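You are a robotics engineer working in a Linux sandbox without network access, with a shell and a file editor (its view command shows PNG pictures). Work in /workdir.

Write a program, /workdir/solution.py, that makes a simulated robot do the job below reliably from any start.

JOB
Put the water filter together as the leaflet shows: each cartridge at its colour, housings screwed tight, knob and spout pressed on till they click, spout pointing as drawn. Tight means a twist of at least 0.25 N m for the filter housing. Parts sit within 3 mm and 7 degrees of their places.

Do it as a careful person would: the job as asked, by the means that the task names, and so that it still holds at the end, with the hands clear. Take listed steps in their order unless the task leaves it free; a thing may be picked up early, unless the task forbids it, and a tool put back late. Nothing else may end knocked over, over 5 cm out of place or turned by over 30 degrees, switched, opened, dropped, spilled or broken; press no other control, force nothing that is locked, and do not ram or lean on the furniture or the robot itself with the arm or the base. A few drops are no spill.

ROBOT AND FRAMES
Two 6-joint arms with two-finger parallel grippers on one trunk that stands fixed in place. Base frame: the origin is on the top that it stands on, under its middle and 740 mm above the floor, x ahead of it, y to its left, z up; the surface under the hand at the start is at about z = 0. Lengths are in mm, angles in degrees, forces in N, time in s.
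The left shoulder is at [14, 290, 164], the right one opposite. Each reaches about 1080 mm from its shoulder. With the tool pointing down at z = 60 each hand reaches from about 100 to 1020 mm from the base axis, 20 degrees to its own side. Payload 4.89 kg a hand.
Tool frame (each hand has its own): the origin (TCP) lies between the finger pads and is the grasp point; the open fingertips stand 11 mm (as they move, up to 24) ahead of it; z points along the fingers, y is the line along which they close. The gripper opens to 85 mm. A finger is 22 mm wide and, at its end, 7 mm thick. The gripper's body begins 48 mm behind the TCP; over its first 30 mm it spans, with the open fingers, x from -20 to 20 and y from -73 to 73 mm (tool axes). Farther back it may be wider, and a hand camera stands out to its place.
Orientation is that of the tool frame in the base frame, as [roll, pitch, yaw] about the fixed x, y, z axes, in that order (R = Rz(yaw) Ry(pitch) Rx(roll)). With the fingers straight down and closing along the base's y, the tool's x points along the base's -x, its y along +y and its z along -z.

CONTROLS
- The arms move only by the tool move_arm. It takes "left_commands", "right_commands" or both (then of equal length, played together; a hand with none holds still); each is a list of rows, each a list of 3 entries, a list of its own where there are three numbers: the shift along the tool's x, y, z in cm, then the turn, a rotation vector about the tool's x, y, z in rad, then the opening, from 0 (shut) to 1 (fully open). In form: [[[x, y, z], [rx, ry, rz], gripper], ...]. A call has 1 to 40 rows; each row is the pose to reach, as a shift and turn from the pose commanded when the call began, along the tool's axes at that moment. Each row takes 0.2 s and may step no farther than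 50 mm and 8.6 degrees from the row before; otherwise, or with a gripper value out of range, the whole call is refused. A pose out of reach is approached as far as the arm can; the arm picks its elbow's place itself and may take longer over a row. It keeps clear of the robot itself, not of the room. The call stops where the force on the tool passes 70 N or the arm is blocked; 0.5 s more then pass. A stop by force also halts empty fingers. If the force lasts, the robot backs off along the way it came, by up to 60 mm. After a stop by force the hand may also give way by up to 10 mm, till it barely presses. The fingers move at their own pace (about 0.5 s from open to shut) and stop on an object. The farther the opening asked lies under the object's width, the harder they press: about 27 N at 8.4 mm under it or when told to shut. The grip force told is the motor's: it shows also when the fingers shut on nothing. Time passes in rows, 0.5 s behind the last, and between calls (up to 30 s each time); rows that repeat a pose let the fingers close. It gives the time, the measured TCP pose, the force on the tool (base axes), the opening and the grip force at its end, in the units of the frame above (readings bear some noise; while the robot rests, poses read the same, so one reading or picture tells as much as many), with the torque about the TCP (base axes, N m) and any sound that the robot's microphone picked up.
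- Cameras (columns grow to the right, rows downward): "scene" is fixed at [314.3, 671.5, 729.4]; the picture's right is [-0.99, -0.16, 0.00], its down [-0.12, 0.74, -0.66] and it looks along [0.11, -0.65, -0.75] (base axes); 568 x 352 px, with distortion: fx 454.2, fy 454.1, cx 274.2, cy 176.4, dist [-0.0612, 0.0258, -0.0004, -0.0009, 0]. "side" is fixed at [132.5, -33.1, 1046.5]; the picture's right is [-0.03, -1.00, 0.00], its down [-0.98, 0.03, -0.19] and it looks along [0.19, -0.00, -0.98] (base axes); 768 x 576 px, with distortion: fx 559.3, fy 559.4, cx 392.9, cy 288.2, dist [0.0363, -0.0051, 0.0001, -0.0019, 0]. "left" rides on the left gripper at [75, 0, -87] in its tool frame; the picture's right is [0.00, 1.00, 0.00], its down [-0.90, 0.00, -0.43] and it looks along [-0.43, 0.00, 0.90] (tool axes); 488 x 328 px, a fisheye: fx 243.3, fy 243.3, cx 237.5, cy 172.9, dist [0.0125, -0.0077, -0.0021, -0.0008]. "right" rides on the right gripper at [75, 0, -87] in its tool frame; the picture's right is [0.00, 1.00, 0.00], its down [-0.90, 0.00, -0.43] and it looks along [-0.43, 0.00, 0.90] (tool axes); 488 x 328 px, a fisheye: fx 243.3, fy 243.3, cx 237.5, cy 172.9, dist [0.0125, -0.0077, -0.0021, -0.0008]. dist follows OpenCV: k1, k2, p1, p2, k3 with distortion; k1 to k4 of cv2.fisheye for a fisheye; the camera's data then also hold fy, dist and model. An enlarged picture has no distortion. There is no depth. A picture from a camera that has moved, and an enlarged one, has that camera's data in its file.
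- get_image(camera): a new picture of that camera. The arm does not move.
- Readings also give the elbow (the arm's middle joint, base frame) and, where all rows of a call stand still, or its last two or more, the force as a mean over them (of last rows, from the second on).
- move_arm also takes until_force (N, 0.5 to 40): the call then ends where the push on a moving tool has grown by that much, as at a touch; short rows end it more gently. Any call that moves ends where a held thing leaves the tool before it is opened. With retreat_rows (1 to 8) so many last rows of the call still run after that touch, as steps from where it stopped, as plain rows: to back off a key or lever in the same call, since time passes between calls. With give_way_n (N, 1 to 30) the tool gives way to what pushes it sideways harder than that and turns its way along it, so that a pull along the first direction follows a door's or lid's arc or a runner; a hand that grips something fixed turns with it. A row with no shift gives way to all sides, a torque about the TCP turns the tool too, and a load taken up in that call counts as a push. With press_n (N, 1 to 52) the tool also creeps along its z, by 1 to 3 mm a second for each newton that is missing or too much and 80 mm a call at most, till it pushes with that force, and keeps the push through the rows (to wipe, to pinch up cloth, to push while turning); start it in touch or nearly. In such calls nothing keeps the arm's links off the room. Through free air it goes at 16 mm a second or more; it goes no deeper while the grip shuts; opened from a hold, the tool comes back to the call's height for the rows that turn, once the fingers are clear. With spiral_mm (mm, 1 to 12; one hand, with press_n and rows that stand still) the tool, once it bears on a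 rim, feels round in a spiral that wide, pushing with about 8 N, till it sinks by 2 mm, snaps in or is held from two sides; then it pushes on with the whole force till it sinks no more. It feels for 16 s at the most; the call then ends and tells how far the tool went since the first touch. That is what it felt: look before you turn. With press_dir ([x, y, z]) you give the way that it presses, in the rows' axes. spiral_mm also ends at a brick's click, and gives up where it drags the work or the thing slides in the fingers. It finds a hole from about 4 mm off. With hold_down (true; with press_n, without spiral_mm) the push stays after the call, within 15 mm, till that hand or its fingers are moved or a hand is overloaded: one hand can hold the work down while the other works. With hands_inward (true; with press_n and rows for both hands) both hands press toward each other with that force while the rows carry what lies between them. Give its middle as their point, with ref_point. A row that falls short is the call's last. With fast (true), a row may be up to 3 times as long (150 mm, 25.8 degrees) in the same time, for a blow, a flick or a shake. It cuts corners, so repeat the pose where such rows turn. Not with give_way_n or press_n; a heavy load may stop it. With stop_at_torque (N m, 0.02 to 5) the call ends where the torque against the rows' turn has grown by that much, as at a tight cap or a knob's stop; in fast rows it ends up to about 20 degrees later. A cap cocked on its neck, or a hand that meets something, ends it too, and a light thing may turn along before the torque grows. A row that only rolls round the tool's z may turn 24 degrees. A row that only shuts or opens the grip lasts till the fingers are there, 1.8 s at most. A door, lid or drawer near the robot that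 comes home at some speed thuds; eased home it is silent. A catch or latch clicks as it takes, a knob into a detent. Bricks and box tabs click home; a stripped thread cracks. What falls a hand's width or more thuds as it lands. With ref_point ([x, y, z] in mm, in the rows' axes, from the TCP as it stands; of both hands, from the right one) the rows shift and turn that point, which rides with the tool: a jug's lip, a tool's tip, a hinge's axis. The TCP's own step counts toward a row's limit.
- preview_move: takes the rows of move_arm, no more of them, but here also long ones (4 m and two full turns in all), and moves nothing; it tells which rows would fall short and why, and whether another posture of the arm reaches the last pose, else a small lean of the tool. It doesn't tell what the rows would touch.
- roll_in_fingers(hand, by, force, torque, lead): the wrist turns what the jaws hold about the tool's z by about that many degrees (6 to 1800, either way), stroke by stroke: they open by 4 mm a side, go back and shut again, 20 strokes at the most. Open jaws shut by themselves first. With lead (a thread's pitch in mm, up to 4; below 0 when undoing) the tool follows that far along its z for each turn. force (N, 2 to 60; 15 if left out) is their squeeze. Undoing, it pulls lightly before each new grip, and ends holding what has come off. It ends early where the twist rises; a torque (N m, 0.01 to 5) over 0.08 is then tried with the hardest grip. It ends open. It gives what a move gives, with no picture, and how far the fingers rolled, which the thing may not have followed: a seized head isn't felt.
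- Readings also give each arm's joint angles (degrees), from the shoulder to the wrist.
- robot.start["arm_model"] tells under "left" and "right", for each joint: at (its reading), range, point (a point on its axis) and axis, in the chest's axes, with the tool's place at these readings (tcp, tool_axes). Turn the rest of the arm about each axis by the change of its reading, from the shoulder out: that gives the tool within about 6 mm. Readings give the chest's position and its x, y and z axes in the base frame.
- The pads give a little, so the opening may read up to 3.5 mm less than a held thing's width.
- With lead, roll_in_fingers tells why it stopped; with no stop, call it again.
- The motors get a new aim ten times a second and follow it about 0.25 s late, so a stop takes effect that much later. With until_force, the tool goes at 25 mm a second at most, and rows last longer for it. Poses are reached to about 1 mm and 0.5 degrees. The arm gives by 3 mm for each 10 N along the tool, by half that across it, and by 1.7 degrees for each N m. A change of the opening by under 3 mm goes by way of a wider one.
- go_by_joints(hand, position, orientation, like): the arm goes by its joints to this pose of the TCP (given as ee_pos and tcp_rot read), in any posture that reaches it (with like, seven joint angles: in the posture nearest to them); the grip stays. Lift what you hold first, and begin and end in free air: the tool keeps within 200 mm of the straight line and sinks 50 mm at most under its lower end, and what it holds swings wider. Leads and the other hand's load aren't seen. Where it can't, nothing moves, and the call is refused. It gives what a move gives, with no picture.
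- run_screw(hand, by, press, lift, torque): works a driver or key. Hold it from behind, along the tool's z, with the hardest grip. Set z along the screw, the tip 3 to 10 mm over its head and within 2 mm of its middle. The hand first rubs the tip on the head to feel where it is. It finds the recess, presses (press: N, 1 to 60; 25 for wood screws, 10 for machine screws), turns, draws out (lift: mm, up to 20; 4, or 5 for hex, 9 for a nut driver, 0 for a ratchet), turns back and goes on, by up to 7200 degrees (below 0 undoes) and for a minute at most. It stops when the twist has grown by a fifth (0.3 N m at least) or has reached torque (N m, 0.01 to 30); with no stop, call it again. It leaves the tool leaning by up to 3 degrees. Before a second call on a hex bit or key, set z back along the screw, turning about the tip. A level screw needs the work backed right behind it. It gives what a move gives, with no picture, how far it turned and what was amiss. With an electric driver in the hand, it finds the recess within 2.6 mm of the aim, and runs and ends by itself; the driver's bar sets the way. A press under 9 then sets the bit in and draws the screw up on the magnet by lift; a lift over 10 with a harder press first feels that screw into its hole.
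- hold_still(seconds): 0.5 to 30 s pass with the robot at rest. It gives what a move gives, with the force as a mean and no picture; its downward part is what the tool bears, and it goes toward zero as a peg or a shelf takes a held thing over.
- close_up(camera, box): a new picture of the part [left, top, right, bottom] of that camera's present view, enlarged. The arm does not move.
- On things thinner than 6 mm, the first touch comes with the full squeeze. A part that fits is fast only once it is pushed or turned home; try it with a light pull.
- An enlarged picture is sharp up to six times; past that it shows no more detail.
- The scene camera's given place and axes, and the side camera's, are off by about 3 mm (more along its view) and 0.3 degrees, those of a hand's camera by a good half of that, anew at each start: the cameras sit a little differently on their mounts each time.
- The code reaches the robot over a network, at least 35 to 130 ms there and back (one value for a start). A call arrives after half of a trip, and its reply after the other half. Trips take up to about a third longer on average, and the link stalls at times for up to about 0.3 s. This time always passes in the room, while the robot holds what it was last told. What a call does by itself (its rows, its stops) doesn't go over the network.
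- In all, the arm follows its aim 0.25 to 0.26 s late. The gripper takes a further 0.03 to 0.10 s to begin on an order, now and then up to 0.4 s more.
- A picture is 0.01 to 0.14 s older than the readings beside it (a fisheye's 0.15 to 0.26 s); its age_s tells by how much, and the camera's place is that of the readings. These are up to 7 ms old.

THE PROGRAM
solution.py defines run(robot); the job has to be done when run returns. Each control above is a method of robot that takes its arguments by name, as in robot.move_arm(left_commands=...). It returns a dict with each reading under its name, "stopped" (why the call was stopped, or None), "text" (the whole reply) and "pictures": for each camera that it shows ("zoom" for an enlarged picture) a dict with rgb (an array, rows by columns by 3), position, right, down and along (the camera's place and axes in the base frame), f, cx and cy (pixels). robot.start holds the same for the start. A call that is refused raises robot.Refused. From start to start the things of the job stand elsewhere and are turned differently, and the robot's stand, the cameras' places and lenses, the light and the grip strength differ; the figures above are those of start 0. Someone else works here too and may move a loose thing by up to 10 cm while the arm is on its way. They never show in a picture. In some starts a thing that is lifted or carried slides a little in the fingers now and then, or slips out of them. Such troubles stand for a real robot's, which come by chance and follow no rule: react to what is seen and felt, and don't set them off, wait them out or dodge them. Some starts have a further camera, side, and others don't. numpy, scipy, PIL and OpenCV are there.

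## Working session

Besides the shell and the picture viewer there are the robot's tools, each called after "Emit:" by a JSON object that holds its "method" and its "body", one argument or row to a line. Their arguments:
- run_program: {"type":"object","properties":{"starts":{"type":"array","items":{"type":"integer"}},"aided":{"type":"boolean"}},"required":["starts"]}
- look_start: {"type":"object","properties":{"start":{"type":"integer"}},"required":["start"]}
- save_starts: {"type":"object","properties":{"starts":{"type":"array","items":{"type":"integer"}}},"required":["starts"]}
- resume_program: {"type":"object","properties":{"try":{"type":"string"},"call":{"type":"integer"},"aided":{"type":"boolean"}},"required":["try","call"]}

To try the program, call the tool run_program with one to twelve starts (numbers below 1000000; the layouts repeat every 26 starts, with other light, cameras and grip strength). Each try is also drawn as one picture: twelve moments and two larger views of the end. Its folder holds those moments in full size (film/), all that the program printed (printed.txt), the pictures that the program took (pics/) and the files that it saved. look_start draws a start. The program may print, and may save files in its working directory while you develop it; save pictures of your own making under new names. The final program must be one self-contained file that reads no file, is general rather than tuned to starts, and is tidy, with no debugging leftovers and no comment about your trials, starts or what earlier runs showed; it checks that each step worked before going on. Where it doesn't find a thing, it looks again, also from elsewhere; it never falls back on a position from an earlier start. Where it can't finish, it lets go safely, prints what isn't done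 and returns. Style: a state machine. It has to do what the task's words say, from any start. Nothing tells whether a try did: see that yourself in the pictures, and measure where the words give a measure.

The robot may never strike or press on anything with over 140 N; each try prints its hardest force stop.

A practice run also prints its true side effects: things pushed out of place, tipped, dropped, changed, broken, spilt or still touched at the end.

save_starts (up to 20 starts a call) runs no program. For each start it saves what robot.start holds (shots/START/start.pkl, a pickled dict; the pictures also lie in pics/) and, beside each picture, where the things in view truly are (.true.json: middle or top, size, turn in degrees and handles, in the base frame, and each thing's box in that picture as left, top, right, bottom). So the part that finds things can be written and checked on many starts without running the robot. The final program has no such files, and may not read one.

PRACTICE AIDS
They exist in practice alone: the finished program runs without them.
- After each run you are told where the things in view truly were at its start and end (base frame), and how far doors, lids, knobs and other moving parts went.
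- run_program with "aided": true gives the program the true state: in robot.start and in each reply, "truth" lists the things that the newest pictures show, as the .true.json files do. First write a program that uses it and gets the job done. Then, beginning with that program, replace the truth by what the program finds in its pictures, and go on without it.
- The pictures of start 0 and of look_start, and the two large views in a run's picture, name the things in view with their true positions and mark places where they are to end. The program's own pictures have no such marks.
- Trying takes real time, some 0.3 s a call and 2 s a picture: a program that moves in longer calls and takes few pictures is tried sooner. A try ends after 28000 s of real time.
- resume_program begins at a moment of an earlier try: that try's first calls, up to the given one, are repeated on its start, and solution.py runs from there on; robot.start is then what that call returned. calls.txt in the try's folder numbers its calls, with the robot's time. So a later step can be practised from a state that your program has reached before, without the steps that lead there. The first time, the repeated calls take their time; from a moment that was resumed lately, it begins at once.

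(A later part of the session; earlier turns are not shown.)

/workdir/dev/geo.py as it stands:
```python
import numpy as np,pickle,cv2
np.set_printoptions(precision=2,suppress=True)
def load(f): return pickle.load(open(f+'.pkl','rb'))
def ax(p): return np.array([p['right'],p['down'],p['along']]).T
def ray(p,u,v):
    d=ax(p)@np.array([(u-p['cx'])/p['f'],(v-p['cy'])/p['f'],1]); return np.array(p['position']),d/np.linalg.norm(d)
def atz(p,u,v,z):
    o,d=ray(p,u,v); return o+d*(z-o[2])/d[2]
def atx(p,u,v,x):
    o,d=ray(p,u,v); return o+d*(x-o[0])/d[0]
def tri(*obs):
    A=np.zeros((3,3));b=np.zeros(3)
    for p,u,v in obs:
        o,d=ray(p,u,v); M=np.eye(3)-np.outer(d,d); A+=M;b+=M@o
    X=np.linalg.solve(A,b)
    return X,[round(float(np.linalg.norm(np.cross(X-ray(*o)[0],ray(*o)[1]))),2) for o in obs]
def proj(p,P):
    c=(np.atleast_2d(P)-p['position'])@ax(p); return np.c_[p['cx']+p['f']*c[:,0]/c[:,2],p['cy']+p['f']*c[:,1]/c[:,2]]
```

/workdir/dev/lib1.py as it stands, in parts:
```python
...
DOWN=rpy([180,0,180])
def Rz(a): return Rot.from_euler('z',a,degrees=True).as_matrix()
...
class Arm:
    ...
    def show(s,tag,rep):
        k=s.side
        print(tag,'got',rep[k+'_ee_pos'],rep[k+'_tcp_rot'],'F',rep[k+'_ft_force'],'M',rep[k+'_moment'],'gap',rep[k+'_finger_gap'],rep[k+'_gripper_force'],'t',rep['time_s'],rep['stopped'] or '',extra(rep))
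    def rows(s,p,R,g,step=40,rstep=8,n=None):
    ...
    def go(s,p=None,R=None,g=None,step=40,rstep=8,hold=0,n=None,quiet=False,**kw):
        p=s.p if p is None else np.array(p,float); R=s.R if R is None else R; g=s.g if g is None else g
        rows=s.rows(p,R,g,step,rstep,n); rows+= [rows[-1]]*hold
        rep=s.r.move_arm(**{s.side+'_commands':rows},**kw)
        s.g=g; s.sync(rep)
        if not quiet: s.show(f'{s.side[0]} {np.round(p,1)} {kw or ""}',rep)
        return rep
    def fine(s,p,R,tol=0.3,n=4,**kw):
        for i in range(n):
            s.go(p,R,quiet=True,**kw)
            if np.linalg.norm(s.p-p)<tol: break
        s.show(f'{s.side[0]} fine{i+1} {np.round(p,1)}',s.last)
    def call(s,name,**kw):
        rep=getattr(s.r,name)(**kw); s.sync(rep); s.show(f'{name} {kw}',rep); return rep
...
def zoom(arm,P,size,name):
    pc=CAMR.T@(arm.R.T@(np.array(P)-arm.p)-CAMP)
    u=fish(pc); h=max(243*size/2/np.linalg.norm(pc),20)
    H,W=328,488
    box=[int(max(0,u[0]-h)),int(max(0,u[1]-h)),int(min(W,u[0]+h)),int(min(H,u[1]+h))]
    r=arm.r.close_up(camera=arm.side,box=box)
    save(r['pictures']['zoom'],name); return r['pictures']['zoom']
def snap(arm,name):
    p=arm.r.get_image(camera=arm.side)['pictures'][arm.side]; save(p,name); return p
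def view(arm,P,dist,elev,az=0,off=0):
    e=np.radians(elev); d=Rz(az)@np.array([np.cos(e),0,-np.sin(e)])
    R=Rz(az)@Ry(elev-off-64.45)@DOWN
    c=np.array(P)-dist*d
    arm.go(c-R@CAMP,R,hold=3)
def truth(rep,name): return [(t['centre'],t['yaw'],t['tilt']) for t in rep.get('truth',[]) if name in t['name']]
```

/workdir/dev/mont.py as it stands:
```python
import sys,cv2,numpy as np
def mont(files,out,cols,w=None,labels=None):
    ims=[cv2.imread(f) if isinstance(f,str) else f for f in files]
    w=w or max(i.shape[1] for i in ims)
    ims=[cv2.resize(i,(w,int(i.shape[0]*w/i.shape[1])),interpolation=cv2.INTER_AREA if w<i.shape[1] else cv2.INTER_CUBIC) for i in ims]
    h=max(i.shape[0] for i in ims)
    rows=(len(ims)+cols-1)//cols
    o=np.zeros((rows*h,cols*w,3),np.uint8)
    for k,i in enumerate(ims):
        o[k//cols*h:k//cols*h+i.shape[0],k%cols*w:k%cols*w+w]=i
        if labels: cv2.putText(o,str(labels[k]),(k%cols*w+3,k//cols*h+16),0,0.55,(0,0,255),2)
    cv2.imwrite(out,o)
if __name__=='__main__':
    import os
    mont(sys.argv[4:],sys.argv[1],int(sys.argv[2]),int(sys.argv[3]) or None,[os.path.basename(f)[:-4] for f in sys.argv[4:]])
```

```bash
cd /workdir && grep -E "until|press|gap (3|5[0-5])|^\[" runs/006_start0/printed.txt | sed 's/stopped in row/SR/; s/(left hand): the force on the tool changed by as much as was asked; the commanded pose/../' | cut -c1-250 | head -48; D=runs/006_start0; python3 dev/mont.py pics/m1.png 3 600 $D/seal_pre.png $D/seal_held.png $D/seal_over.png $D/cart_pre.png $D/cart_held.png $D/cart_over.png
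```

```text
l [229.9 134.1  35.8]  got [230.1, 134.0, 35.9] [180.0, -0.3, 109.6] F [-0.1, 0.4, 0.4] M [0.0, -0.02, 0.01] gap 55.9 21.0 t 9.3  
l [230. 134. 110.]  got [230.0, 134.1, 108.5] [179.9, -0.1, 109.9] F [0.3, -0.1, 0.4] M [0.02, 0.0, 0.01] gap 55.9 20.7 t 10.6  
l [405. 150. 110.]  got [406.5, 150.6, 111.5] [179.8, 0.0, 110.4] F [0.1, -0.3, -0.5] M [-0.02, -0.01, -0.02] gap 55.3 15.9 t 12.3  
l fine4 [405. 150.  68.] got [404.5, 149.7, 67.8] [-179.5, 0.2, 109.9] F [-0.3, 0.7, -0.1] M [0.02, 0.03, 0.02] gap 55.3 15.1 t 15.5  
l [405. 150.  44.] {'until_force': 4} got [405.8, 150.5, 54.0] [180.0, 0.3, 110.4] F [0.3, 0.7, -0.4] M [-0.04, 0.03, 0.02] gap 55.3 15.9 t 17.4 SR 6 .. now lies on the row's line, as far along as the tool got stopped in row 6 (left hand): the force 
[([405.0, 150.0, 33.0], 115.0, 0), ([256.0, 64.0, 20.0], 110.0, 0), ([281.0, -7.0, 20.0], 110.0, 0), ([256.0, 64.0, 9.0], -70.0, 0)]
l [255.7  63.7  35.6]  got [255.7, 63.7, 35.7] [-179.7, 0.1, 110.0] F [0.3, 0.3, -0.4] M [0.0, -0.04, -0.03] gap 55.5 18.7 t 28.3  
l [256.  64. 110.]  got [256.5, 63.8, 109.6] [179.6, -0.1, 109.9] F [0.9, 0.1, -0.1] M [-0.02, 0.01, -0.01] gap 55.5 18.3 t 29.6  
l [405.  65. 110.]  got [404.1, 64.0, 108.1] [180.0, -0.2, 110.4] F [-0.7, -0.8, -0.2] M [0.01, -0.01, 0.0] gap 55.5 18.3 t 31.0  
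l fine4 [405.  65.  68.] got [404.3, 64.7, 68.5] [179.9, -0.1, 109.9] F [-0.7, -0.1, -0.1] M [0.01, -0.03, 0.01] gap 55.5 18.7 t 34.3  
l [406.5  65.   44. ] {'until_force': 4} got [406.1, 64.5, 51.2] [-180.0, 0.2, 110.2] F [0.3, -0.4, 0.6] M [0.02, 0.0, -0.01] gap 55.5 19.1 t 36.6 SR 9 .. now lies on the row's line, as far along as the tool got stopped in row 9 (left hand): the forc
[([405.0, 150.0, 33.0], 115.0, 0), ([406.0, 65.0, 33.0], 110.0, 0), ([281.0, -7.0, 20.0], 110.0, 0), ([256.0, 64.0, 9.0], -70.0, 0)]
l [281.2  -7.6  36.1]  got [281.2, -7.6, 36.3] [179.9, 0.0, 109.8] F [-0.1, -0.2, 0.8] M [-0.01, -0.01, 0.01] gap 55.6 18.4 t 46.1  
l [281.  -7. 110.]  got [280.9, -6.6, 109.7] [179.9, 0.0, 109.8] F [0.5, 0.5, -0.7] M [0.02, -0.01, 0.02] gap 55.6 17.8 t 47.5  
l [405. -20. 110.]  got [406.7, -15.9, 110.8] [-179.7, 0.3, 109.8] F [-0.2, -1.0, -0.2] M [0.0, -0.02, 0.03] gap 55.6 18.5 t 48.8  
l fine4 [405. -20.  68.] got [406.3, -20.7, 68.6] [-179.7, 0.2, 110.0] F [0.0, 1.0, 0.2] M [-0.04, -0.03, -0.02] gap 55.6 18.6 t 52.1  
l [408. -20.  44.] {'until_force': 4} got [405.8, -20.3, 51.1] [-179.9, 0.1, 109.9] F [0.1, -0.5, 0.8] M [-0.01, -0.02, -0.01] gap 55.6 19.1 t 54.4 SR 9 .. now lies on the row's line, as far along as the tool got stopped in row 9 (left hand): the for
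[([405.0, 150.0, 33.0], 115.0, 0), ([406.0, 65.0, 33.0], 110.0, 0), ([405.0, -20.0, 33.0], 110.0, 0), ([256.0, 64.0, 9.0], -70.0, 0)]
l [355.3 341.8  85.3]  got [355.4, 341.8, 85.7] [179.9, 0.1, -179.8] F [0.2, 0.6, -0.6] M [0.04, -0.04, 0.01] gap 35.5 26.6 t 67.7  
l [355. 342. 240.]  got [351.4, 343.1, 242.5] [-180.0, -0.1, 179.7] F [1.1, -0.2, -0.4] M [-0.03, 0.04, -0.01] gap 35.5 26.7 t 69.5  
l [405. 150. 240.]  got [409.2, 148.5, 238.7] [-180.0, 0.3, 90.1] F [-0.1, -0.1, -0.7] M [-0.01, -0.03, 0.0] gap 35.5 26.7 t 72.5  
l fine4 [405. 150. 155.] got [405.0, 150.2, 155.1] [-179.7, -0.3, 89.7] F [-1.0, -0.5, -1.0] M [-0.01, 0.02, -0.02] gap 35.5 27.4 t 76.1  
l [405. 150. 125.] {'until_force': 5} got [405.6, 148.6, 132.7] [179.9, -0.2, 90.3] F [-1.2, -0.8, 1.1] M [-0.01, 0.05, -0.01] gap 35.5 26.9 t 78.7 SR 10 .. now lies on the row's line, as far along as the tool got stopped in row 10 (left hand): the f
l [405.6 148.6 132.7] {'press_n': 15} got [405.8, 148.7, 132.6] [-180.0, -0.1, 90.3] F [-4.7, 1.4, 14.9] M [-0.01, 0.16, 0.01] gap 35.5 27.1 t 81.0  
l [405.8 148.7 132.6]  got [405.7, 148.7, 132.7] [-180.0, -0.2, 90.3] F [-0.3, 0.0, 0.1] M [0.01, 0.0, 0.0] gap 55.1 0.1 t 82.8  
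l [405. 150. 210.]  got [404.1, 150.3, 203.0] [179.7, 0.0, 89.8] F [1.0, 1.0, 0.3] M [-0.03, -0.02, 0.0] gap 55.1 0.0 t 84.2  
[([406.0, 150.0, 92.0], 19.0, 0), ([513.0, 152.0, 45.0], 80.0, 0), ([368.0, 237.0, 45.0], -97.0, 0)]
l [404.1 150.3 200. ]  got [404.9, 150.3, 200.4] [179.8, -0.1, 89.7] F [-0.2, 0.1, -0.5] M [0.01, 0.04, 0.02] gap 55.1 0.0 t 85.0  
l [512.5 151.8  84.8]  got [512.6, 151.7, 85.0] [179.7, 0.0, -180.0] F [0.2, -0.3, 1.6] M [0.0, 0.01, -0.02] gap 34.8 27.0 t 93.6  
l [513. 152. 240.]  got [510.2, 155.4, 239.6] [-179.8, -0.1, -180.0] F [-0.1, 0.4, -1.2] M [0.0, 0.01, 0.0] gap 34.8 26.8 t 95.4  
l [405.  65. 240.]  got [407.6, 61.7, 241.0] [179.8, 0.1, 89.9] F [0.1, -0.2, -0.8] M [0.03, 0.01, 0.03] gap 34.8 27.0 t 98.7  
l fine4 [405.  65. 155.] got [404.4, 65.3, 155.2] [-180.0, 0.0, 90.0] F [0.1, 0.2, -0.6] M [-0.01, 0.0, 0.0] gap 34.8 26.4 t 102.2  
l [406.  65. 125.] {'until_force': 5} got [405.4, 64.0, 136.2] [-179.9, -0.1, 90.0] F [0.9, 1.0, 0.5] M [0.05, 0.05, 0.0] gap 34.8 26.6 t 104.5 SR 9 .. now lies on the row's line, as far along as the tool got stopped in row 9 (left hand): the force o
l [405.4  64.  136.2] {'press_n': 15} got [405.8, 63.8, 136.1] [-179.8, -0.2, 90.0] F [-4.5, 5.0, 15.8] M [0.19, 0.22, -0.08] gap 34.8 26.6 t 106.8  
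l [405.8  63.8 136.1]  got [405.8, 63.8, 136.2] [-179.8, -0.3, 90.0] F [-0.1, 0.2, 0.3] M [0.01, -0.02, 0.01] gap 54.9 0.0 t 108.8  
l [405.  65. 210.]  got [403.8, 65.5, 204.7] [-179.9, 0.2, 90.0] F [-0.7, -0.5, 1.0] M [0.03, -0.03, 0.0] gap 54.9 0.0 t 110.1  
[([406.0, 150.0, 92.0], 19.0, 0), ([405.0, 64.0, 92.0], -11.0, 0), ([368.0, 237.0, 45.0], -97.0, 0)]
l [403.8  65.5 200. ]  got [404.3, 64.9, 199.9] [-179.8, 0.2, 90.0] F [-0.4, -0.4, 0.4] M [-0.02, -0.01, -0.02] gap 54.9 0.0 t 111.0  
l [368.  236.6  85.2]  got [368.1, 236.7, 85.6] [-179.8, -0.1, 179.7] F [0.4, -0.5, 1.4] M [0.02, 0.01, -0.01] gap 35.1 26.3 t 118.8  
l [407. -20. 125.] {'until_force': 5} got [404.1, -20.0, 123.0] [-180.0, -0.1, 90.0] F [0.2, 0.4, -0.3] M [0.0, 0.0, -0.02] gap 0.0 21.7 t 129.5  
l [404.1 -20.  123. ] {'press_n': 15} got [404.0, -20.0, 87.0] [179.9, -0.1, 90.0] F [-3.0, 3.4, 15.2] M [0.1, 0.09, -0.03] gap 0.0 17.1 t 131.8  
l [404. -20.  87.]  got [403.9, -19.9, 86.9] [-180.0, -0.1, 90.0] F [-0.3, 0.5, -0.7] M [0.02, -0.02, -0.03] gap 54.8 0.0 t 134.0  
l [405. -20. 210.]  got [406.5, -19.1, 205.6] [-180.0, -0.1, 90.0] F [0.0, 0.3, 0.4] M [0.01, 0.0, -0.01] gap 54.8 0.0 t 136.0  
[([406.0, 150.0, 92.0], 19.0, 0), ([405.0, 64.0, 92.0], -11.0, 0), ([376.0, 297.0, 18.0], 170.0, 90)]
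l [400. 350. 300.]  got [400.7, 347.0, 298.8] [-179.8, -0.1, -179.9] F [0.4, 0.0, -0.2] M [0.02, -0.02, 0.01] gap 54.8 0.1 t 139.2  
```

View /workdir/pics/m1.png

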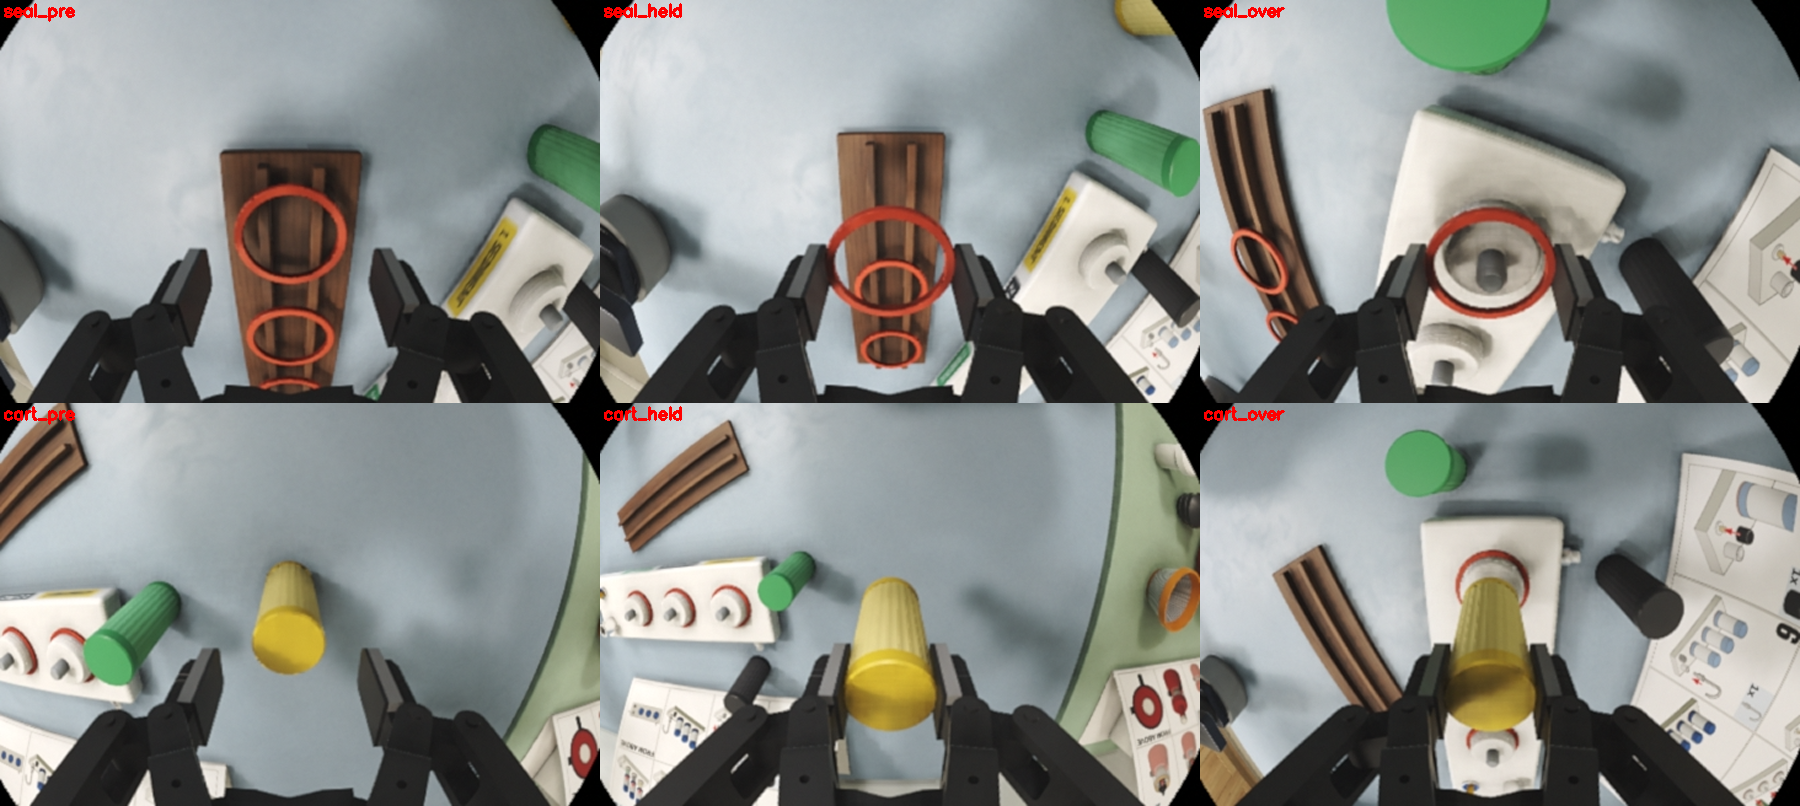

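```bash
cd /workdir && sed -i "s/rep\['stopped'\] or '',extra(rep))/extra(rep).replace('the force on the tool changed by as much as was asked; the commanded pose now lies on the row\\\\'s line, as far along as the tool got','touch'))/" dev/lib1.py && cat dev/lib1.py > solution.py; cat >> solution.py <<'E'
def run(robot):
    L=Arm(robot,'left'); R=Arm(robot,'right')
    s=(368,-203); n=(405,65)
    G=Rz(90)@DOWN
    R.go([*s,220],G,g=75/85)
    R.fine(np.array([*s,150.]),G,tol=0.7,n=3); snap(R,'h_pre')
    R.fine(np.array([*s,107.]),G,tol=0.7,n=3,step=15)
    R.go(g=0,hold=3)
    R.go([*s,265],G,step=30); snap(R,'h_held')
    R.go([*n,265],G)
    R.fine(np.array([*n,252.]),G,tol=0.6,n=3); snap(R,'h_over')
    R.go([*n,170],G,until_force=5,step=10)
    R.fine(np.array([*n,162.]),G,tol=0.6,n=3)
    R.go([*n,135],G,until_force=5,step=2)
    R.go(press_n=8,hold=4)
    print(truth(robot.get_image(camera='right'),'housing'))
    for i in range(8):
        R.go(R=Rz(-30)@R.R,rstep=8,press_n=8,stop_at_torque=0.4)
        if R.last['stopped']: break
    print(R.last['text'])
    print(truth(robot.get_image(camera='right'),'housing'))
E
```

```text
(no output)
```

Emit:
{"method": "resume_program", "body": {
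  "try": "006_start0",
  "call": 112,
  "aided": true
}}

```text
start 0: the program ran to its end; ended at 173 s after 29 calls; force stops 0; side effects: wf housing2 is still touched; picture: runs/007_start0/film.png
truly, at the start (base frame, mm): filter seal middle [230.0, 134.0, 20.0], turned 110.0 degrees; sediment cartridge middle [355.0, 342.0, 45.0], turned 109.0 degrees; filter seal middle [256.0, 64.0, 20.0], turned 110.0 degrees; carbon cartridge middle [513.0, 152.0, 45.0], turned 80.0 degrees; filter seal middle [281.0, -7.0, 20.0], turned 110.0 degrees; mineral cartridge middle [368.0, 237.0, 45.0], turned -97.0 degrees; filter housing middle [257.0, -235.0, 59.0], turned 13.0 degrees; filter housing middle [266.0, -335.0, 59.0], turned -7.0 degrees; filter housing middle [368.0, -203.0, 59.0], turned -31.0 degrees; filter spout middle [448.0, -347.0, 101.0], turned -60.0 degrees; filter tap knob middle [292.0, -147.0, 12.0], turned -73.0 degrees; water filter leaflet middle [661.0, 55.0, 133.0], turned -91.0 degrees; spout holder middle [433.0, -322.0, 23.0], turned -85.0 degrees; water filter base middle [413.0, 30.0, 32.0], turned -90.0 degrees; tall plate hoop middle [506.0, -580.0, 64.0], turned -90.0 degrees; tall plate hoop middle [464.0, -580.0, 64.0], turned -90.0 degrees
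truly, at the end (base frame, mm): filter seal middle [405.0, 150.0, 33.0], turned 115.0 degrees; sediment cartridge middle [406.0, 150.0, 92.0], turned 19.0 degrees; filter seal middle [406.0, 65.0, 33.0], turned 110.0 degrees; carbon cartridge middle [405.0, 64.0, 92.0], turned -11.0 degrees; filter seal middle [405.0, -20.0, 33.0], turned 110.0 degrees; mineral cartridge middle [376.0, 297.0, 18.0], turned 170.0 degrees; filter housing middle [257.0, -235.0, 59.0], turned 13.0 degrees; filter housing middle [266.0, -335.0, 59.0], turned -7.0 degrees; filter housing middle [405.0, 65.0, 101.0], turned 105.0 degrees; filter spout middle [448.0, -347.0, 101.0], turned -60.0 degrees; filter tap knob middle [292.0, -147.0, 12.0], turned -73.0 degrees; water filter base middle [413.0, 30.0, 32.0], turned -90.0 degrees; seal board middle [256.0, 64.0, 9.0], turned -70.0 degrees; water filter leaflet middle [661.0, 55.0, 133.0], turned -91.0 degrees; spout holder middle [433.0, -322.0, 23.0], turned -85.0 degrees
9  65.8 151.6] {'press_n': 8, 'stop_at_torque': 0.4} got [405.2, 65.7, 151.4] [-180.0, 0.1, -119.6] F [2.9, -4.8, 6.5] M [-0.03, 0.08, 0.06] gap 53.4 26.3 t 164.0 
r [405.2  65.7 151.4] {'press_n': 8, 'stop_at_torque': 0.4} got [405.4, 65.5, 151.1] [180.0, 0.1, -149.6] F [2.0, -3.9, 6.2] M [0.0, 0.06, 0.04] gap 53.4 27.1 t 165.4 
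r [405.4  65.5 151.1] {'press_n': 8, 'stop_at_torque': 0.4} got [405.5, 65.2, 150.9] [180.0, 0.1, -179.7] F [2.6, -3.0, 6.9] M [-0.03, 0.08, 0.0] gap 53.4 26.8 t 166.8 
r [405.5  65.2 150.9] {'press_n': 8, 'stop_at_torque': 0.4} got [405.4, 64.8, 150.7] [179.9, 0.2, 150.4] F [3.5, -4.3, 6.8] M [-0.02, 0.08, 0.03] gap 53.4 26.8 t 168.1 
r [405.4  64.8 150.7] {'press_n': 8, 'stop_at_torque': 0.4} got [405.2, 64.8, 150.4] [-180.0, 0.5, 120.2] F [-1.3, -8.0, 7.2] M [0.0, 0.03, 0.06] gap 53.4 26.8 t 169.5 
r [405.2  64.8 150.4] {'press_n': 8, 'stop_at_torque': 0.4} got [405.1, 64.7, 150.1] [180.0, 0.7, 90.4] F [-1.1, -8.4, 8.1] M [0.0, 0.08, 0.03] gap 53.4 26.7 t 170.9 
r [405.1  64.7 150.1] {'press_n': 8, 'stop_at_torque': 0.4} got [404.9, 64.8, 149.9] [-179.9, 0.8, 60.4] F [-0.6, -8.8, 6.0] M [-0.09, -0.09, 0.06] gap 53.4 26.4 t 172.2 
r [404.9  64.8 149.9] {'press_n': 8, 'stop_at_torque': 0.4} got [404.9, 64.8, 149.7] [-179.9, 0.7, 46.2] F [-3.6, -4.5, 5.9] M [-0.24, -0.04, 0.05] gap 53.4 26.3 t 173.2 right hand out of reach, approached as far as the arm can: row 2 (row 2: joint 6 at its end (1 is at the shoulder); short by 0.0 mm and 0.0 degrees)
time_s: 173.2
left_ee_pos: [401.0, 346.6, 299.1]
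left_tcp_rot: [-179.7, 0.0, -179.9]
left_ft_force: [-0.7, -0.8, -0.3]
left_moment: [0.01, 0.0, 0.0]
left_finger_gap: 54.8
left_gripper_force: 0.1
left_joint angles: [-10.6, -23.6, 0.0, 115.4, 91.7, 89.7, -10.6]
left_elbow: [-102.6, 379.8, 553.5]
right_ee_pos: [404.9, 64.8, 149.7]
right_tcp_rot: [-179.9, 0.7, 46.2]
right_ft_force: [-3.6, -4.5, 5.9]
right_moment: [-0.24, -0.04, 0.05]
right_finger_gap: 53.4
right_gripper_force: 26.3
right_joint angles: [41.6, 18.1, 0.0, 98.4, 115.8, 90.0, 175.4]
right_elbow: [154.6, -327.3, 567.8]
right hand out of reach, approached as far as the arm can: row 2 (row 2: joint 6 at its end (1 is at the shoulder); short by 0.0 mm and 0.0 degrees)
right joints allow a turn about the tool's z of: [0.0, -350.0]
chest position: [-0.0, 0.1, 164.1]
chest axes: [[1.0, 0.0, 0.0001], [0.0, 1.0, 0.0], [-0.0001, 0.0, 1.0]]
[([257.0, -235.0, 59.0], 13.0, 0), ([266.0, -335.0, 59.0], -7.0, 0), ([405.0, 65.0, 101.0], 105.0, 0)]
```

```bash
cd /workdir && head -14 runs/007_start0/printed.txt | cut -c1-220; cat dev/lib1.py > solution.py; cat >> solution.py <<'E'
def run(robot):
    L=Arm(robot,'left'); R=Arm(robot,'right')
    n=(405,65)
    R.go(g=64/85,hold=2)
    R.go([*n,149],Rz(10)@R.R,quiet=True)
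    for i in range(3): R.go([*n,149],Rz(55)@R.R,quiet=True,rstep=8)
    R.fine(np.array([*n,149.]),Rz(0)@DOWN)
    for i in range(3):
        r=R.call('roll_in_fingers',hand='right',by=1200,lead=3,torque=0.4,force=20)
        print(truth(robot.get_image(camera='right'),'housing'), r['right_joint angles'])
        break
    R.go(R.p+[0,0,60],g=70/85)
    G=Rz(0)@DOWN
    R.go([292,-147,230],G,g=50/85)
    R.fine(np.array([292,-147,70.]),G,tol=0.7,n=3); snap(R,'k_pre')
    R.fine(np.array([292,-147,31.]),G,tol=0.7,n=3,step=15)
    R.go(g=0,hold=3)
    R.go([292,-147,160],G,step=30); snap(R,'k_held')
    G=Rz(0)@DOWN
    R.go([377,-108,160],G)
    R.fine(np.array([377,-108,85.]),G,tol=0.6,n=3); snap(R,'k_over')
    R.go([377,-108,55],G,until_force=4,step=2)
    for f in (8,15,25,35):
        R.go(press_n=f,hold=6)
    R.go(g=45/85,hold=2)
    R.go(R.p+[0,0,120])
    print(truth(robot.get_image(camera='right'),'knob'))
    R.go([400,-300,330],DOWN,g=1)
    view(R,[440,-335,150],250,90,0,20)
    zoom(R,[445,-340,150],130,'top_spout')
    view(R,[440,-335,110],300,55,-60,20)
    zoom(R,[440,-335,110],220,'obl_spout0')
    R.go([440,-250,330],DOWN,g=1)
    view(R,[440,-335,110],300,40,-150,20)
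    zoom(R,[440,-335,110],220,'obl_spout')
    zoom(R,[433,-322,55],80,'obl_spout_low')
E
```

```text
r [ 368. -203.  220.]  got [367.6, -203.4, 219.3] [179.9, -0.2, -90.0] F [0.0, 0.8, 0.4] M [-0.03, 0.0, 0.01] gap 75.0 0.1 t 142.2 
r fine2 [ 368. -203.  150.] got [367.5, -202.6, 149.9] [-179.9, -0.2, -90.1] F [-0.1, 0.4, 0.8] M [0.04, 0.03, 0.02] gap 75.0 0.0 t 143.9 
r fine3 [ 368. -203.  107.] got [367.7, -202.1, 107.3] [179.6, 0.3, -90.1] F [0.8, 0.3, -0.1] M [0.03, 0.02, 0.0] gap 75.0 0.0 t 146.7 
r [ 367.7 -202.1  107.3]  got [367.5, -202.1, 107.7] [179.9, 0.4, -90.1] F [-1.1, 1.2, 2.8] M [0.01, -0.02, -0.01] gap 53.4 26.4 t 148.3 
r [ 368. -203.  265.]  got [365.9, -199.9, 263.9] [179.8, -0.1, -90.2] F [0.8, 0.0, -1.0] M [0.01, 0.03, -0.02] gap 53.4 26.2 t 150.1 
r [405.  65. 265.]  got [406.7, 63.1, 265.7] [-179.8, 0.0, -89.6] F [0.3, -0.5, 0.0] M [-0.02, 0.01, 0.0] gap 53.4 27.5 t 152.1 
r fine3 [405.  65. 252.] got [405.7, 64.7, 251.8] [-179.8, 0.1, -89.7] F [-0.5, -0.9, 0.0] M [0.02, 0.0, 0.04] gap 53.4 26.4 t 154.4 
r [405.  65. 170.] {'until_force': 5} got [404.8, 64.5, 171.0] [179.7, 0.0, -90.2] F [0.6, 0.1, 0.0] M [0.01, 0.02, 0.0] gap 53.4 26.7 t 158.2 
r fine1 [405.  65. 162.] got [404.8, 64.7, 162.0] [-179.7, -0.5, -90.2] F [-0.1, 0.4, 0.1] M [-0.03, 0.02, 0.03] gap 53.4 26.9 t 159.0 
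r [405.  65. 135.] {'until_force': 5} got [404.9, 65.8, 151.6] [179.9, 0.1, -89.6] F [1.1, -0.1, 0.7] M [0.03, 0.03, -0.01] gap 53.4 26.9 t 161.1 stopped in row 7 (right hand): touch
r [404.9  65.8 151.6] {'press_n': 8} got [404.9, 65.8, 151.6] [179.9, 0.1, -89.6] F [-0.1, -1.9, 7.5] M [-0.01, 0.06, 0.01] gap 53.4 26.7 t 162.6 
[([257.0, -235.0, 59.0], 13.0, 0), ([266.0, -335.0, 59.0], -7.0, 0), ([405.0, 65.0, 103.0], -31.0, 0)]
r [404.9  65.8 151.6] {'press_n': 8, 'stop_at_torque': 0.4} got [405.2, 65.7, 151.4] [-180.0, 0.1, -119.6] F [2.9, -4.8, 6.5] M [-0.03, 0.08, 0.06] gap 53.4 26.3 t 164.0 
r [405.2  65.7 151.4] {'press_n': 8, 'stop_at_torque': 0.4} got [405.4, 65.5, 151.1] [180.0, 0.1, -149.6] F [2.0, -3.9, 6.2] M [0.0, 0.06, 0.04] gap 53.4 27.1 t 165.4 
```

Emit:
{"method": "resume_program", "body": {
  "try": "007_start0",
  "call": 141,
  "aided": true
}}

```text
start 0: the program ran to its end; ended at 293 s after 42 calls; force stops 0; side effects: none; picture: runs/008_start0/film.png
truly, at the start (base frame, mm): filter seal middle [230.0, 134.0, 20.0], turned 110.0 degrees; sediment cartridge middle [355.0, 342.0, 45.0], turned 109.0 degrees; filter seal middle [256.0, 64.0, 20.0], turned 110.0 degrees; carbon cartridge middle [513.0, 152.0, 45.0], turned 80.0 degrees; filter seal middle [281.0, -7.0, 20.0], turned 110.0 degrees; mineral cartridge middle [368.0, 237.0, 45.0], turned -97.0 degrees; filter housing middle [257.0, -235.0, 59.0], turned 13.0 degrees; filter housing middle [266.0, -335.0, 59.0], turned -7.0 degrees; filter housing middle [368.0, -203.0, 59.0], turned -31.0 degrees; filter spout middle [448.0, -347.0, 101.0], turned -60.0 degrees; filter tap knob middle [292.0, -147.0, 12.0], turned -73.0 degrees; water filter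 leaflet middle [661.0, 55.0, 133.0], turned -91.0 degrees; spout holder middle [433.0, -322.0, 23.0], turned -85.0 degrees; water filter base middle [413.0, 30.0, 32.0], turned -90.0 degrees; tall plate hoop middle [506.0, -580.0, 64.0], turned -90.0 degrees; tall plate hoop middle [464.0, -580.0, 64.0], turned -90.0 degrees
truly, at the end (base frame, mm): filter seal middle [404.0, 150.0, 33.0], turned 115.0 degrees; sediment cartridge middle [405.0, 149.0, 92.0], turned 19.0 degrees; filter seal middle [405.0, 65.0, 33.0], turned 110.0 degrees; carbon cartridge middle [405.0, 64.0, 92.0], turned -11.0 degrees; filter seal middle [404.0, -20.0, 33.0], turned 110.0 degrees; mineral cartridge middle [376.0, 297.0, 18.0], turned 170.0 degrees; filter housing middle [257.0, -235.0, 59.0], turned 13.0 degrees; filter housing middle [266.0, -335.0, 59.0], turned -7.0 degrees; filter housing middle [404.0, 65.0, 93.0], turned -41.0 degrees; filter spout middle [448.0, -347.0, 101.0], turned -60.0 degrees; filter tap knob middle [376.0, -108.0, 47.0], turned -74.0 degrees; spout holder middle [433.0, -322.0, 23.0], turned -85.0 degrees; tall plate hoop middle [506.0, -580.0, 64.0], turned -90.0 degrees; tall plate hoop middle [464.0, -580.0, 64.0], turned -90.0 degrees; tall plate hoop middle [422.0, -580.0, 64.0], turned -90.0 degrees; water filter leaflet middle [661.0, 55.0, 133.0], turned -91.0 degrees
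.5 
r fine3 [ 292. -147.   31.] got [292.4, -147.3, 31.3] [179.5, -0.1, 179.7] F [-0.7, -0.1, 0.2] M [-0.03, -0.02, 0.02] gap 50.5 0.0 t 260.3 
r [ 292.4 -147.3   31.3]  got [292.3, -147.3, 31.2] [179.6, -0.1, -179.7] F [-0.2, 1.1, -0.2] M [-0.02, 0.01, -0.02] gap 25.6 26.4 t 261.9 
r [ 292. -147.  160.]  got [293.5, -146.5, 159.7] [180.0, 0.1, 179.7] F [-0.7, 0.5, 0.0] M [0.05, 0.01, -0.02] gap 25.6 26.8 t 263.4 
r [ 377. -108.  160.]  got [376.2, -108.7, 160.3] [-179.8, -0.1, -179.7] F [0.6, -0.2, -0.2] M [0.01, -0.05, 0.0] gap 25.6 26.7 t 264.7 
r fine1 [ 377. -108.   85.] got [377.1, -107.6, 85.1] [179.8, 0.2, 179.7] F [0.7, 0.6, 0.0] M [0.0, 0.03, 0.02] gap 25.6 26.3 t 265.6 
r [ 377. -108.   55.] {'until_force': 4} got [376.7, -107.7, 76.4] [179.8, 0.1, 179.7] F [0.1, -0.3, -0.1] M [-0.05, -0.01, -0.01] gap 25.6 27.1 t 267.7 stopped in row 7 (right hand): touch
r [ 376.7 -107.7   76.4] {'press_n': 8} got [376.6, -107.9, 67.5] [179.9, 0.4, 179.7] F [3.4, -3.5, 2.4] M [-0.07, -0.04, 0.0] gap 25.6 27.3 t 269.6 
r [ 376.6 -107.9   67.5] {'press_n': 15} got [376.7, -108.6, 65.9] [179.9, 0.3, 179.7] F [-1.3, -5.6, 13.8] M [-0.08, 0.03, -0.03] gap 25.6 26.6 t 271.6 heard: snap
r [ 376.7 -108.6   65.9] {'press_n': 25} got [377.3, -108.3, 59.7] [179.9, 0.4, 179.7] F [-0.8, -6.1, 21.3] M [-0.13, 0.06, 0.0] gap 25.6 26.6 t 273.6 
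r [ 377.3 -108.3   59.7] {'press_n': 35} got [377.6, -108.4, 54.9] [180.0, 0.3, 179.7] F [-5.5, -8.1, 33.8] M [-0.17, 0.19, -0.02] gap 25.2 27.0 t 275.5 
r [ 377.6 -108.4   54.9]  got [377.5, -108.4, 55.0] [180.0, 0.3, 179.7] F [-0.2, 0.1, -0.3] M [0.04, -0.04, 0.0] gap 45.3 0.0 t 277.4 heard: pop
r [ 377.5 -108.4  175. ]  got [375.8, -108.2, 162.5] [179.9, 0.0, 179.7] F [0.4, -0.4, -0.7] M [-0.03, -0.03, -0.01] gap 45.3 0.1 t 278.7 
[([376.0, -108.0, 47.0], -74.0, 0)]
r [ 400. -300.  330.]  got [404.5, -297.3, 331.3] [179.9, 0.0, -179.9] F [-0.3, 0.4, 0.1] M [-0.03, 0.01, 0.0] gap 85.2 0.0 t 280.8 
r [ 506.2 -335.   306.2]  got [502.5, -335.9, 304.2] [-179.9, -5.5, -179.9] F [0.2, 0.0, -1.2] M [0.02, 0.03, -0.03] gap 85.2 0.1 t 282.5 
r [ 408.  -279.6  316.9]  got [410.0, -280.2, 317.4] [179.8, 29.4, 120.0] F [0.3, 0.2, -1.2] M [0.01, 0.01, 0.01] gap 85.2 0.1 t 285.6 
r [ 440. -250.  330.]  got [438.0, -250.0, 329.2] [-179.8, -0.1, 179.8] F [-0.7, 0.6, -0.6] M [0.04, 0.01, 0.02] gap 85.2 0.1 t 288.0 
r [ 539.9 -277.3  293.3]  got [540.2, -276.7, 292.9] [179.9, 44.5, 29.9] F [1.3, 0.3, 1.2] M [-0.01, -0.02, 0.02] gap 85.2 0.1 t 293.2
```

```bash
cd /workdir && sed -n 2,5p runs/008_start0/printed.txt | cut -c1-620; D=runs/008_start0; python3 dev/mont.py pics/m1.png 4 488 $D/top_spout.png $D/obl_spout0.png $D/obl_spout.png $D/obl_spout_low.png $D/k_pre.png $D/k_held.png runs/007_start0/h_pre.png runs/007_start0/h_over.png
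```

```text
r fine4 [405.  65. 149.] got [405.2, 64.7, 148.6] [179.8, 0.2, 180.0] F [0.5, 0.4, 0.7] M [-0.03, -0.01, 0.03] gap 63.9 0.1 t 186.0 
roll_in_fingers {'hand': 'right', 'by': 1200, 'lead': 3, 'torque': 0.4, 'force': 20} got [404.3, 65.4, 143.1] [180.0, 0.5, -87.5] F [-0.1, 1.3, -0.2] M [-0.04, 0.0, -0.01] gap 67.6 0.1 t 251.4 fingers rolled: 858.0 | strokes: 8 | stopped: the twist at the wrist rose to the torque asked for
[([257.0, -235.0, 59.0], 13.0, 0), ([266.0, -335.0, 59.0], -7.0, 0), ([404.0, 65.0, 93.0], -41.0, 0)] [41.5, 18.0, 0.0, 99.8, 118.2, 89.6, -51.0]
r [404.3  65.4 203.1]  got [404.1, 67.0, 204.7] [180.0, 0.5, -87.5] F [0.1, -0.1, 0.5] M [-0.01, 0.03, 0.0] gap 70.5 0.1 t 252.4 
```

View /workdir/pics/m1.png

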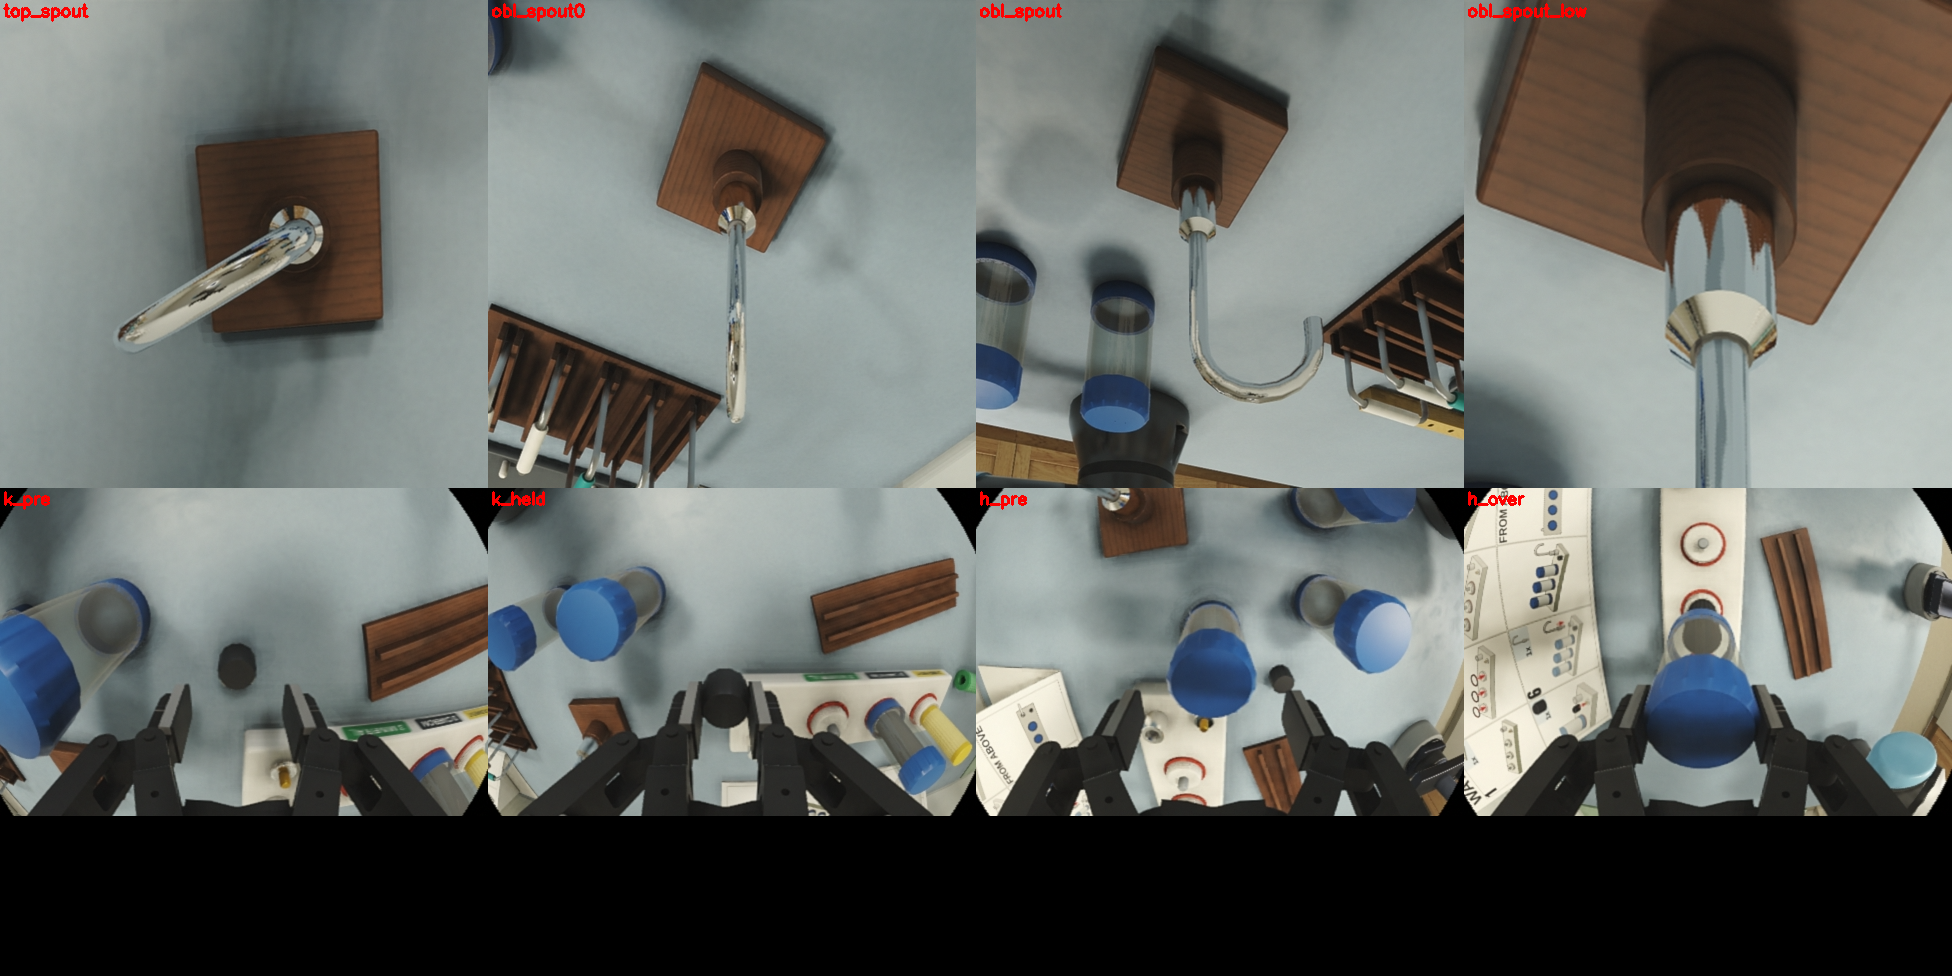

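```bash
cd /workdir && sed -n '148,175p' runs/008_start0/calls.txt | tr '\n' ';'; python3 - <<'E'
import sys; sys.path.insert(0,'dev')
from geo import *
D='runs/008_start0/'
t,o0,o,ol=[load(D+n) for n in 'top_spout obl_spout0 obl_spout obl_spout_low'.split()]
c=tri((t,297,232),(o0,737-488,221),(o,1198-976,228),(ol,1721-1464,328));print('collar top',c)
c=c[0]
tip=atz(t,127,340,148); d=tip-c; d[2]=0; print('dir',np.degrees(np.arctan2(d[1],d[0])),np.linalg.norm(d)); d/=np.linalg.norm(d)
n=np.cross(d,[0,0,1])
def onpl(p,u,v):
    oo,r=ray(p,u,v); X=oo+r*((c-oo)@n)/(r@n); return np.array([(X-c)@d,X[2]])
for u,v in((1198,250),(1198,300),(1197,345),(1204,367),(1225,387),(1255,396),(1285,388),(1308,367),(1316,345),(1313,318)): print(onpl(o,u-976,v),end=' ')
print()
for u,v in((1696,420),(1751,420),(1665,325),(1777,330),(1667,235),(1775,235),(1643,215),(1797,220),(1647,105),(1795,105),(1722,345)): print(onpl(ol,u-1464,v),end=' ')
print()
for z in(12,14,16): print([atz(t,u,v,z) for u,v in((196,146),(377,130),(382,319),(212,333))])
print(tri((t,196,146),(o0,703-488,65)),tri((t,377,130),(o0,824-488,134)))
E
```

```text
148 184.4 s move_arm;149 185.2 s move_arm;150 186.0 s move_arm;151 251.4 s roll_in_fingers;152 251.5 s get_image;153 252.4 s move_arm;154 255.4 s move_arm;155 256.8 s move_arm;156 257.5 s move_arm;157 257.6 s get_image;158 258.8 s move_arm;159 259.5 s move_arm;160 260.3 s move_arm;161 261.9 s move_arm;162 263.4 s move_arm;163 263.5 s get_image;164 264.7 s move_arm;165 265.6 s move_arm;166 265.7 s get_image;167 267.7 s move_arm;168 269.6 s move_arm;169 271.6 s move_arm;170 273.6 s move_arm;171 275.5 s move_arm;172 277.4 s move_arm;173 278.7 s move_arm;174 278.8 s get_image;175 280.8 s move_arm;collar top (array([ 433.82, -324.63,   68.09]), [1.19, 0.6, 0.66, 0.19])
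dir -60.3007247420664 62.73650599664066
[ 0.78 83.46] [  1.25 117.38] [  1.12 145.67] [  4.87 158.79] [ 15.51 170.34] [ 30.43 175.42] [ 45.58 170.88] [ 57.84 158.72] [ 62.76 145.57] [ 62.24 128.82] 
[-4.11 89.99] [ 5.98 89.96] [-10.39  67.55] [10.7  68.69] [-10.59  45.14] [10.26 45.07] [-15.39  40.02] [14.52 41.2 ] [-15.5   10.67] [14.19 10.54] [ 0.41 72.34] 
[array([ 396.91, -366.8 ,   12.  ]), array([ 390.41, -287.69,   12.  ]), array([ 470.28, -281.06,   12.  ]), array([ 476.94, -361.2 ,   12.  ])]
[array([ 397.11, -366.65,   14.  ]), array([ 390.65, -287.94,   14.  ]), array([ 470.1 , -281.35,   14.  ]), array([ 476.73, -361.08,   14.  ])]
[array([ 397.32, -366.5 ,   16.  ]), array([ 390.89, -288.2 ,   16.  ]), array([ 469.93, -281.65,   16.  ]), array([ 476.52, -360.96,   16.  ])]
(array([ 394.23, -364.06, -196.87]), [26.16, 26.16]) (array([ 420.02, -277.66,  100.84]), [28.7, 28.7])
```

```bash
cd /workdir && cat dev/lib1.py > solution.py; cat >> solution.py <<'E'
def run(robot):
    L=Arm(robot,'left'); R=Arm(robot,'right'); R.g=0
    R.go(press_n=8,hold=6)
    R.go(press_n=15,hold=6)
    R.go(R.p+[0,0,3],until_force=20,step=1)
    R.call('hold_still',seconds=0.5)
    R.go(R.p+[0,0,1],step=1)
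    R.call('hold_still',seconds=0.5)
    R.go(R.p+[0,0,-2],step=1)
    R.call('hold_still',seconds=0.5)
    R.go(g=45/85,hold=2)
    R.go(R.p+[0,0,120])
    print(truth(robot.get_image(camera='right'),'knob'))
    s=np.array([433,-322,0.]); G=Rz(-60+180)@DOWN   # tool x along the spout
    G=Rz(-60)@DOWN
    d=np.array([np.cos(np.radians(-60)),np.sin(np.radians(-60)),0])
    R.go([400,-200,280],G,g=45/85)
    R.go(s+[0,0,260],G)
    P=s+5*d
    R.fine(P+[0,0,215],G,tol=0.7,n=3); snap(R,'s_pre')
    R.fine(P+[0,0,162],G,tol=0.7,n=3,step=15)
    R.go(g=0,hold=3)
    R.go(P+[0,0,215],G,step=10); snap(R,'s_held')
    print(truth(robot.get_image(camera='right'),'spout'))
    R.go(P+[0,0,290],G)
    G=Rz(-90)@DOWN
    P=np.array([428.5,-108-5,0])
    R.go(P+[0,0,290],G)
    R.fine(P+[0,0,208],G,tol=0.6,n=3); snap(R,'s_over')
    print(truth(robot.get_image(camera='right'),'spout'))
    R.go(P+[0,0,170],G,until_force=4,step=2)
    for f in (8,15,20):
        R.go(press_n=f,hold=6)
        if 'heard' in R.last['text']: break
    R.go(g=45/85,hold=2)
    R.go(R.p+[0,0,80])
    print(truth(robot.get_image(camera='right'),'spout'))
E
```

```text
(no output)
```

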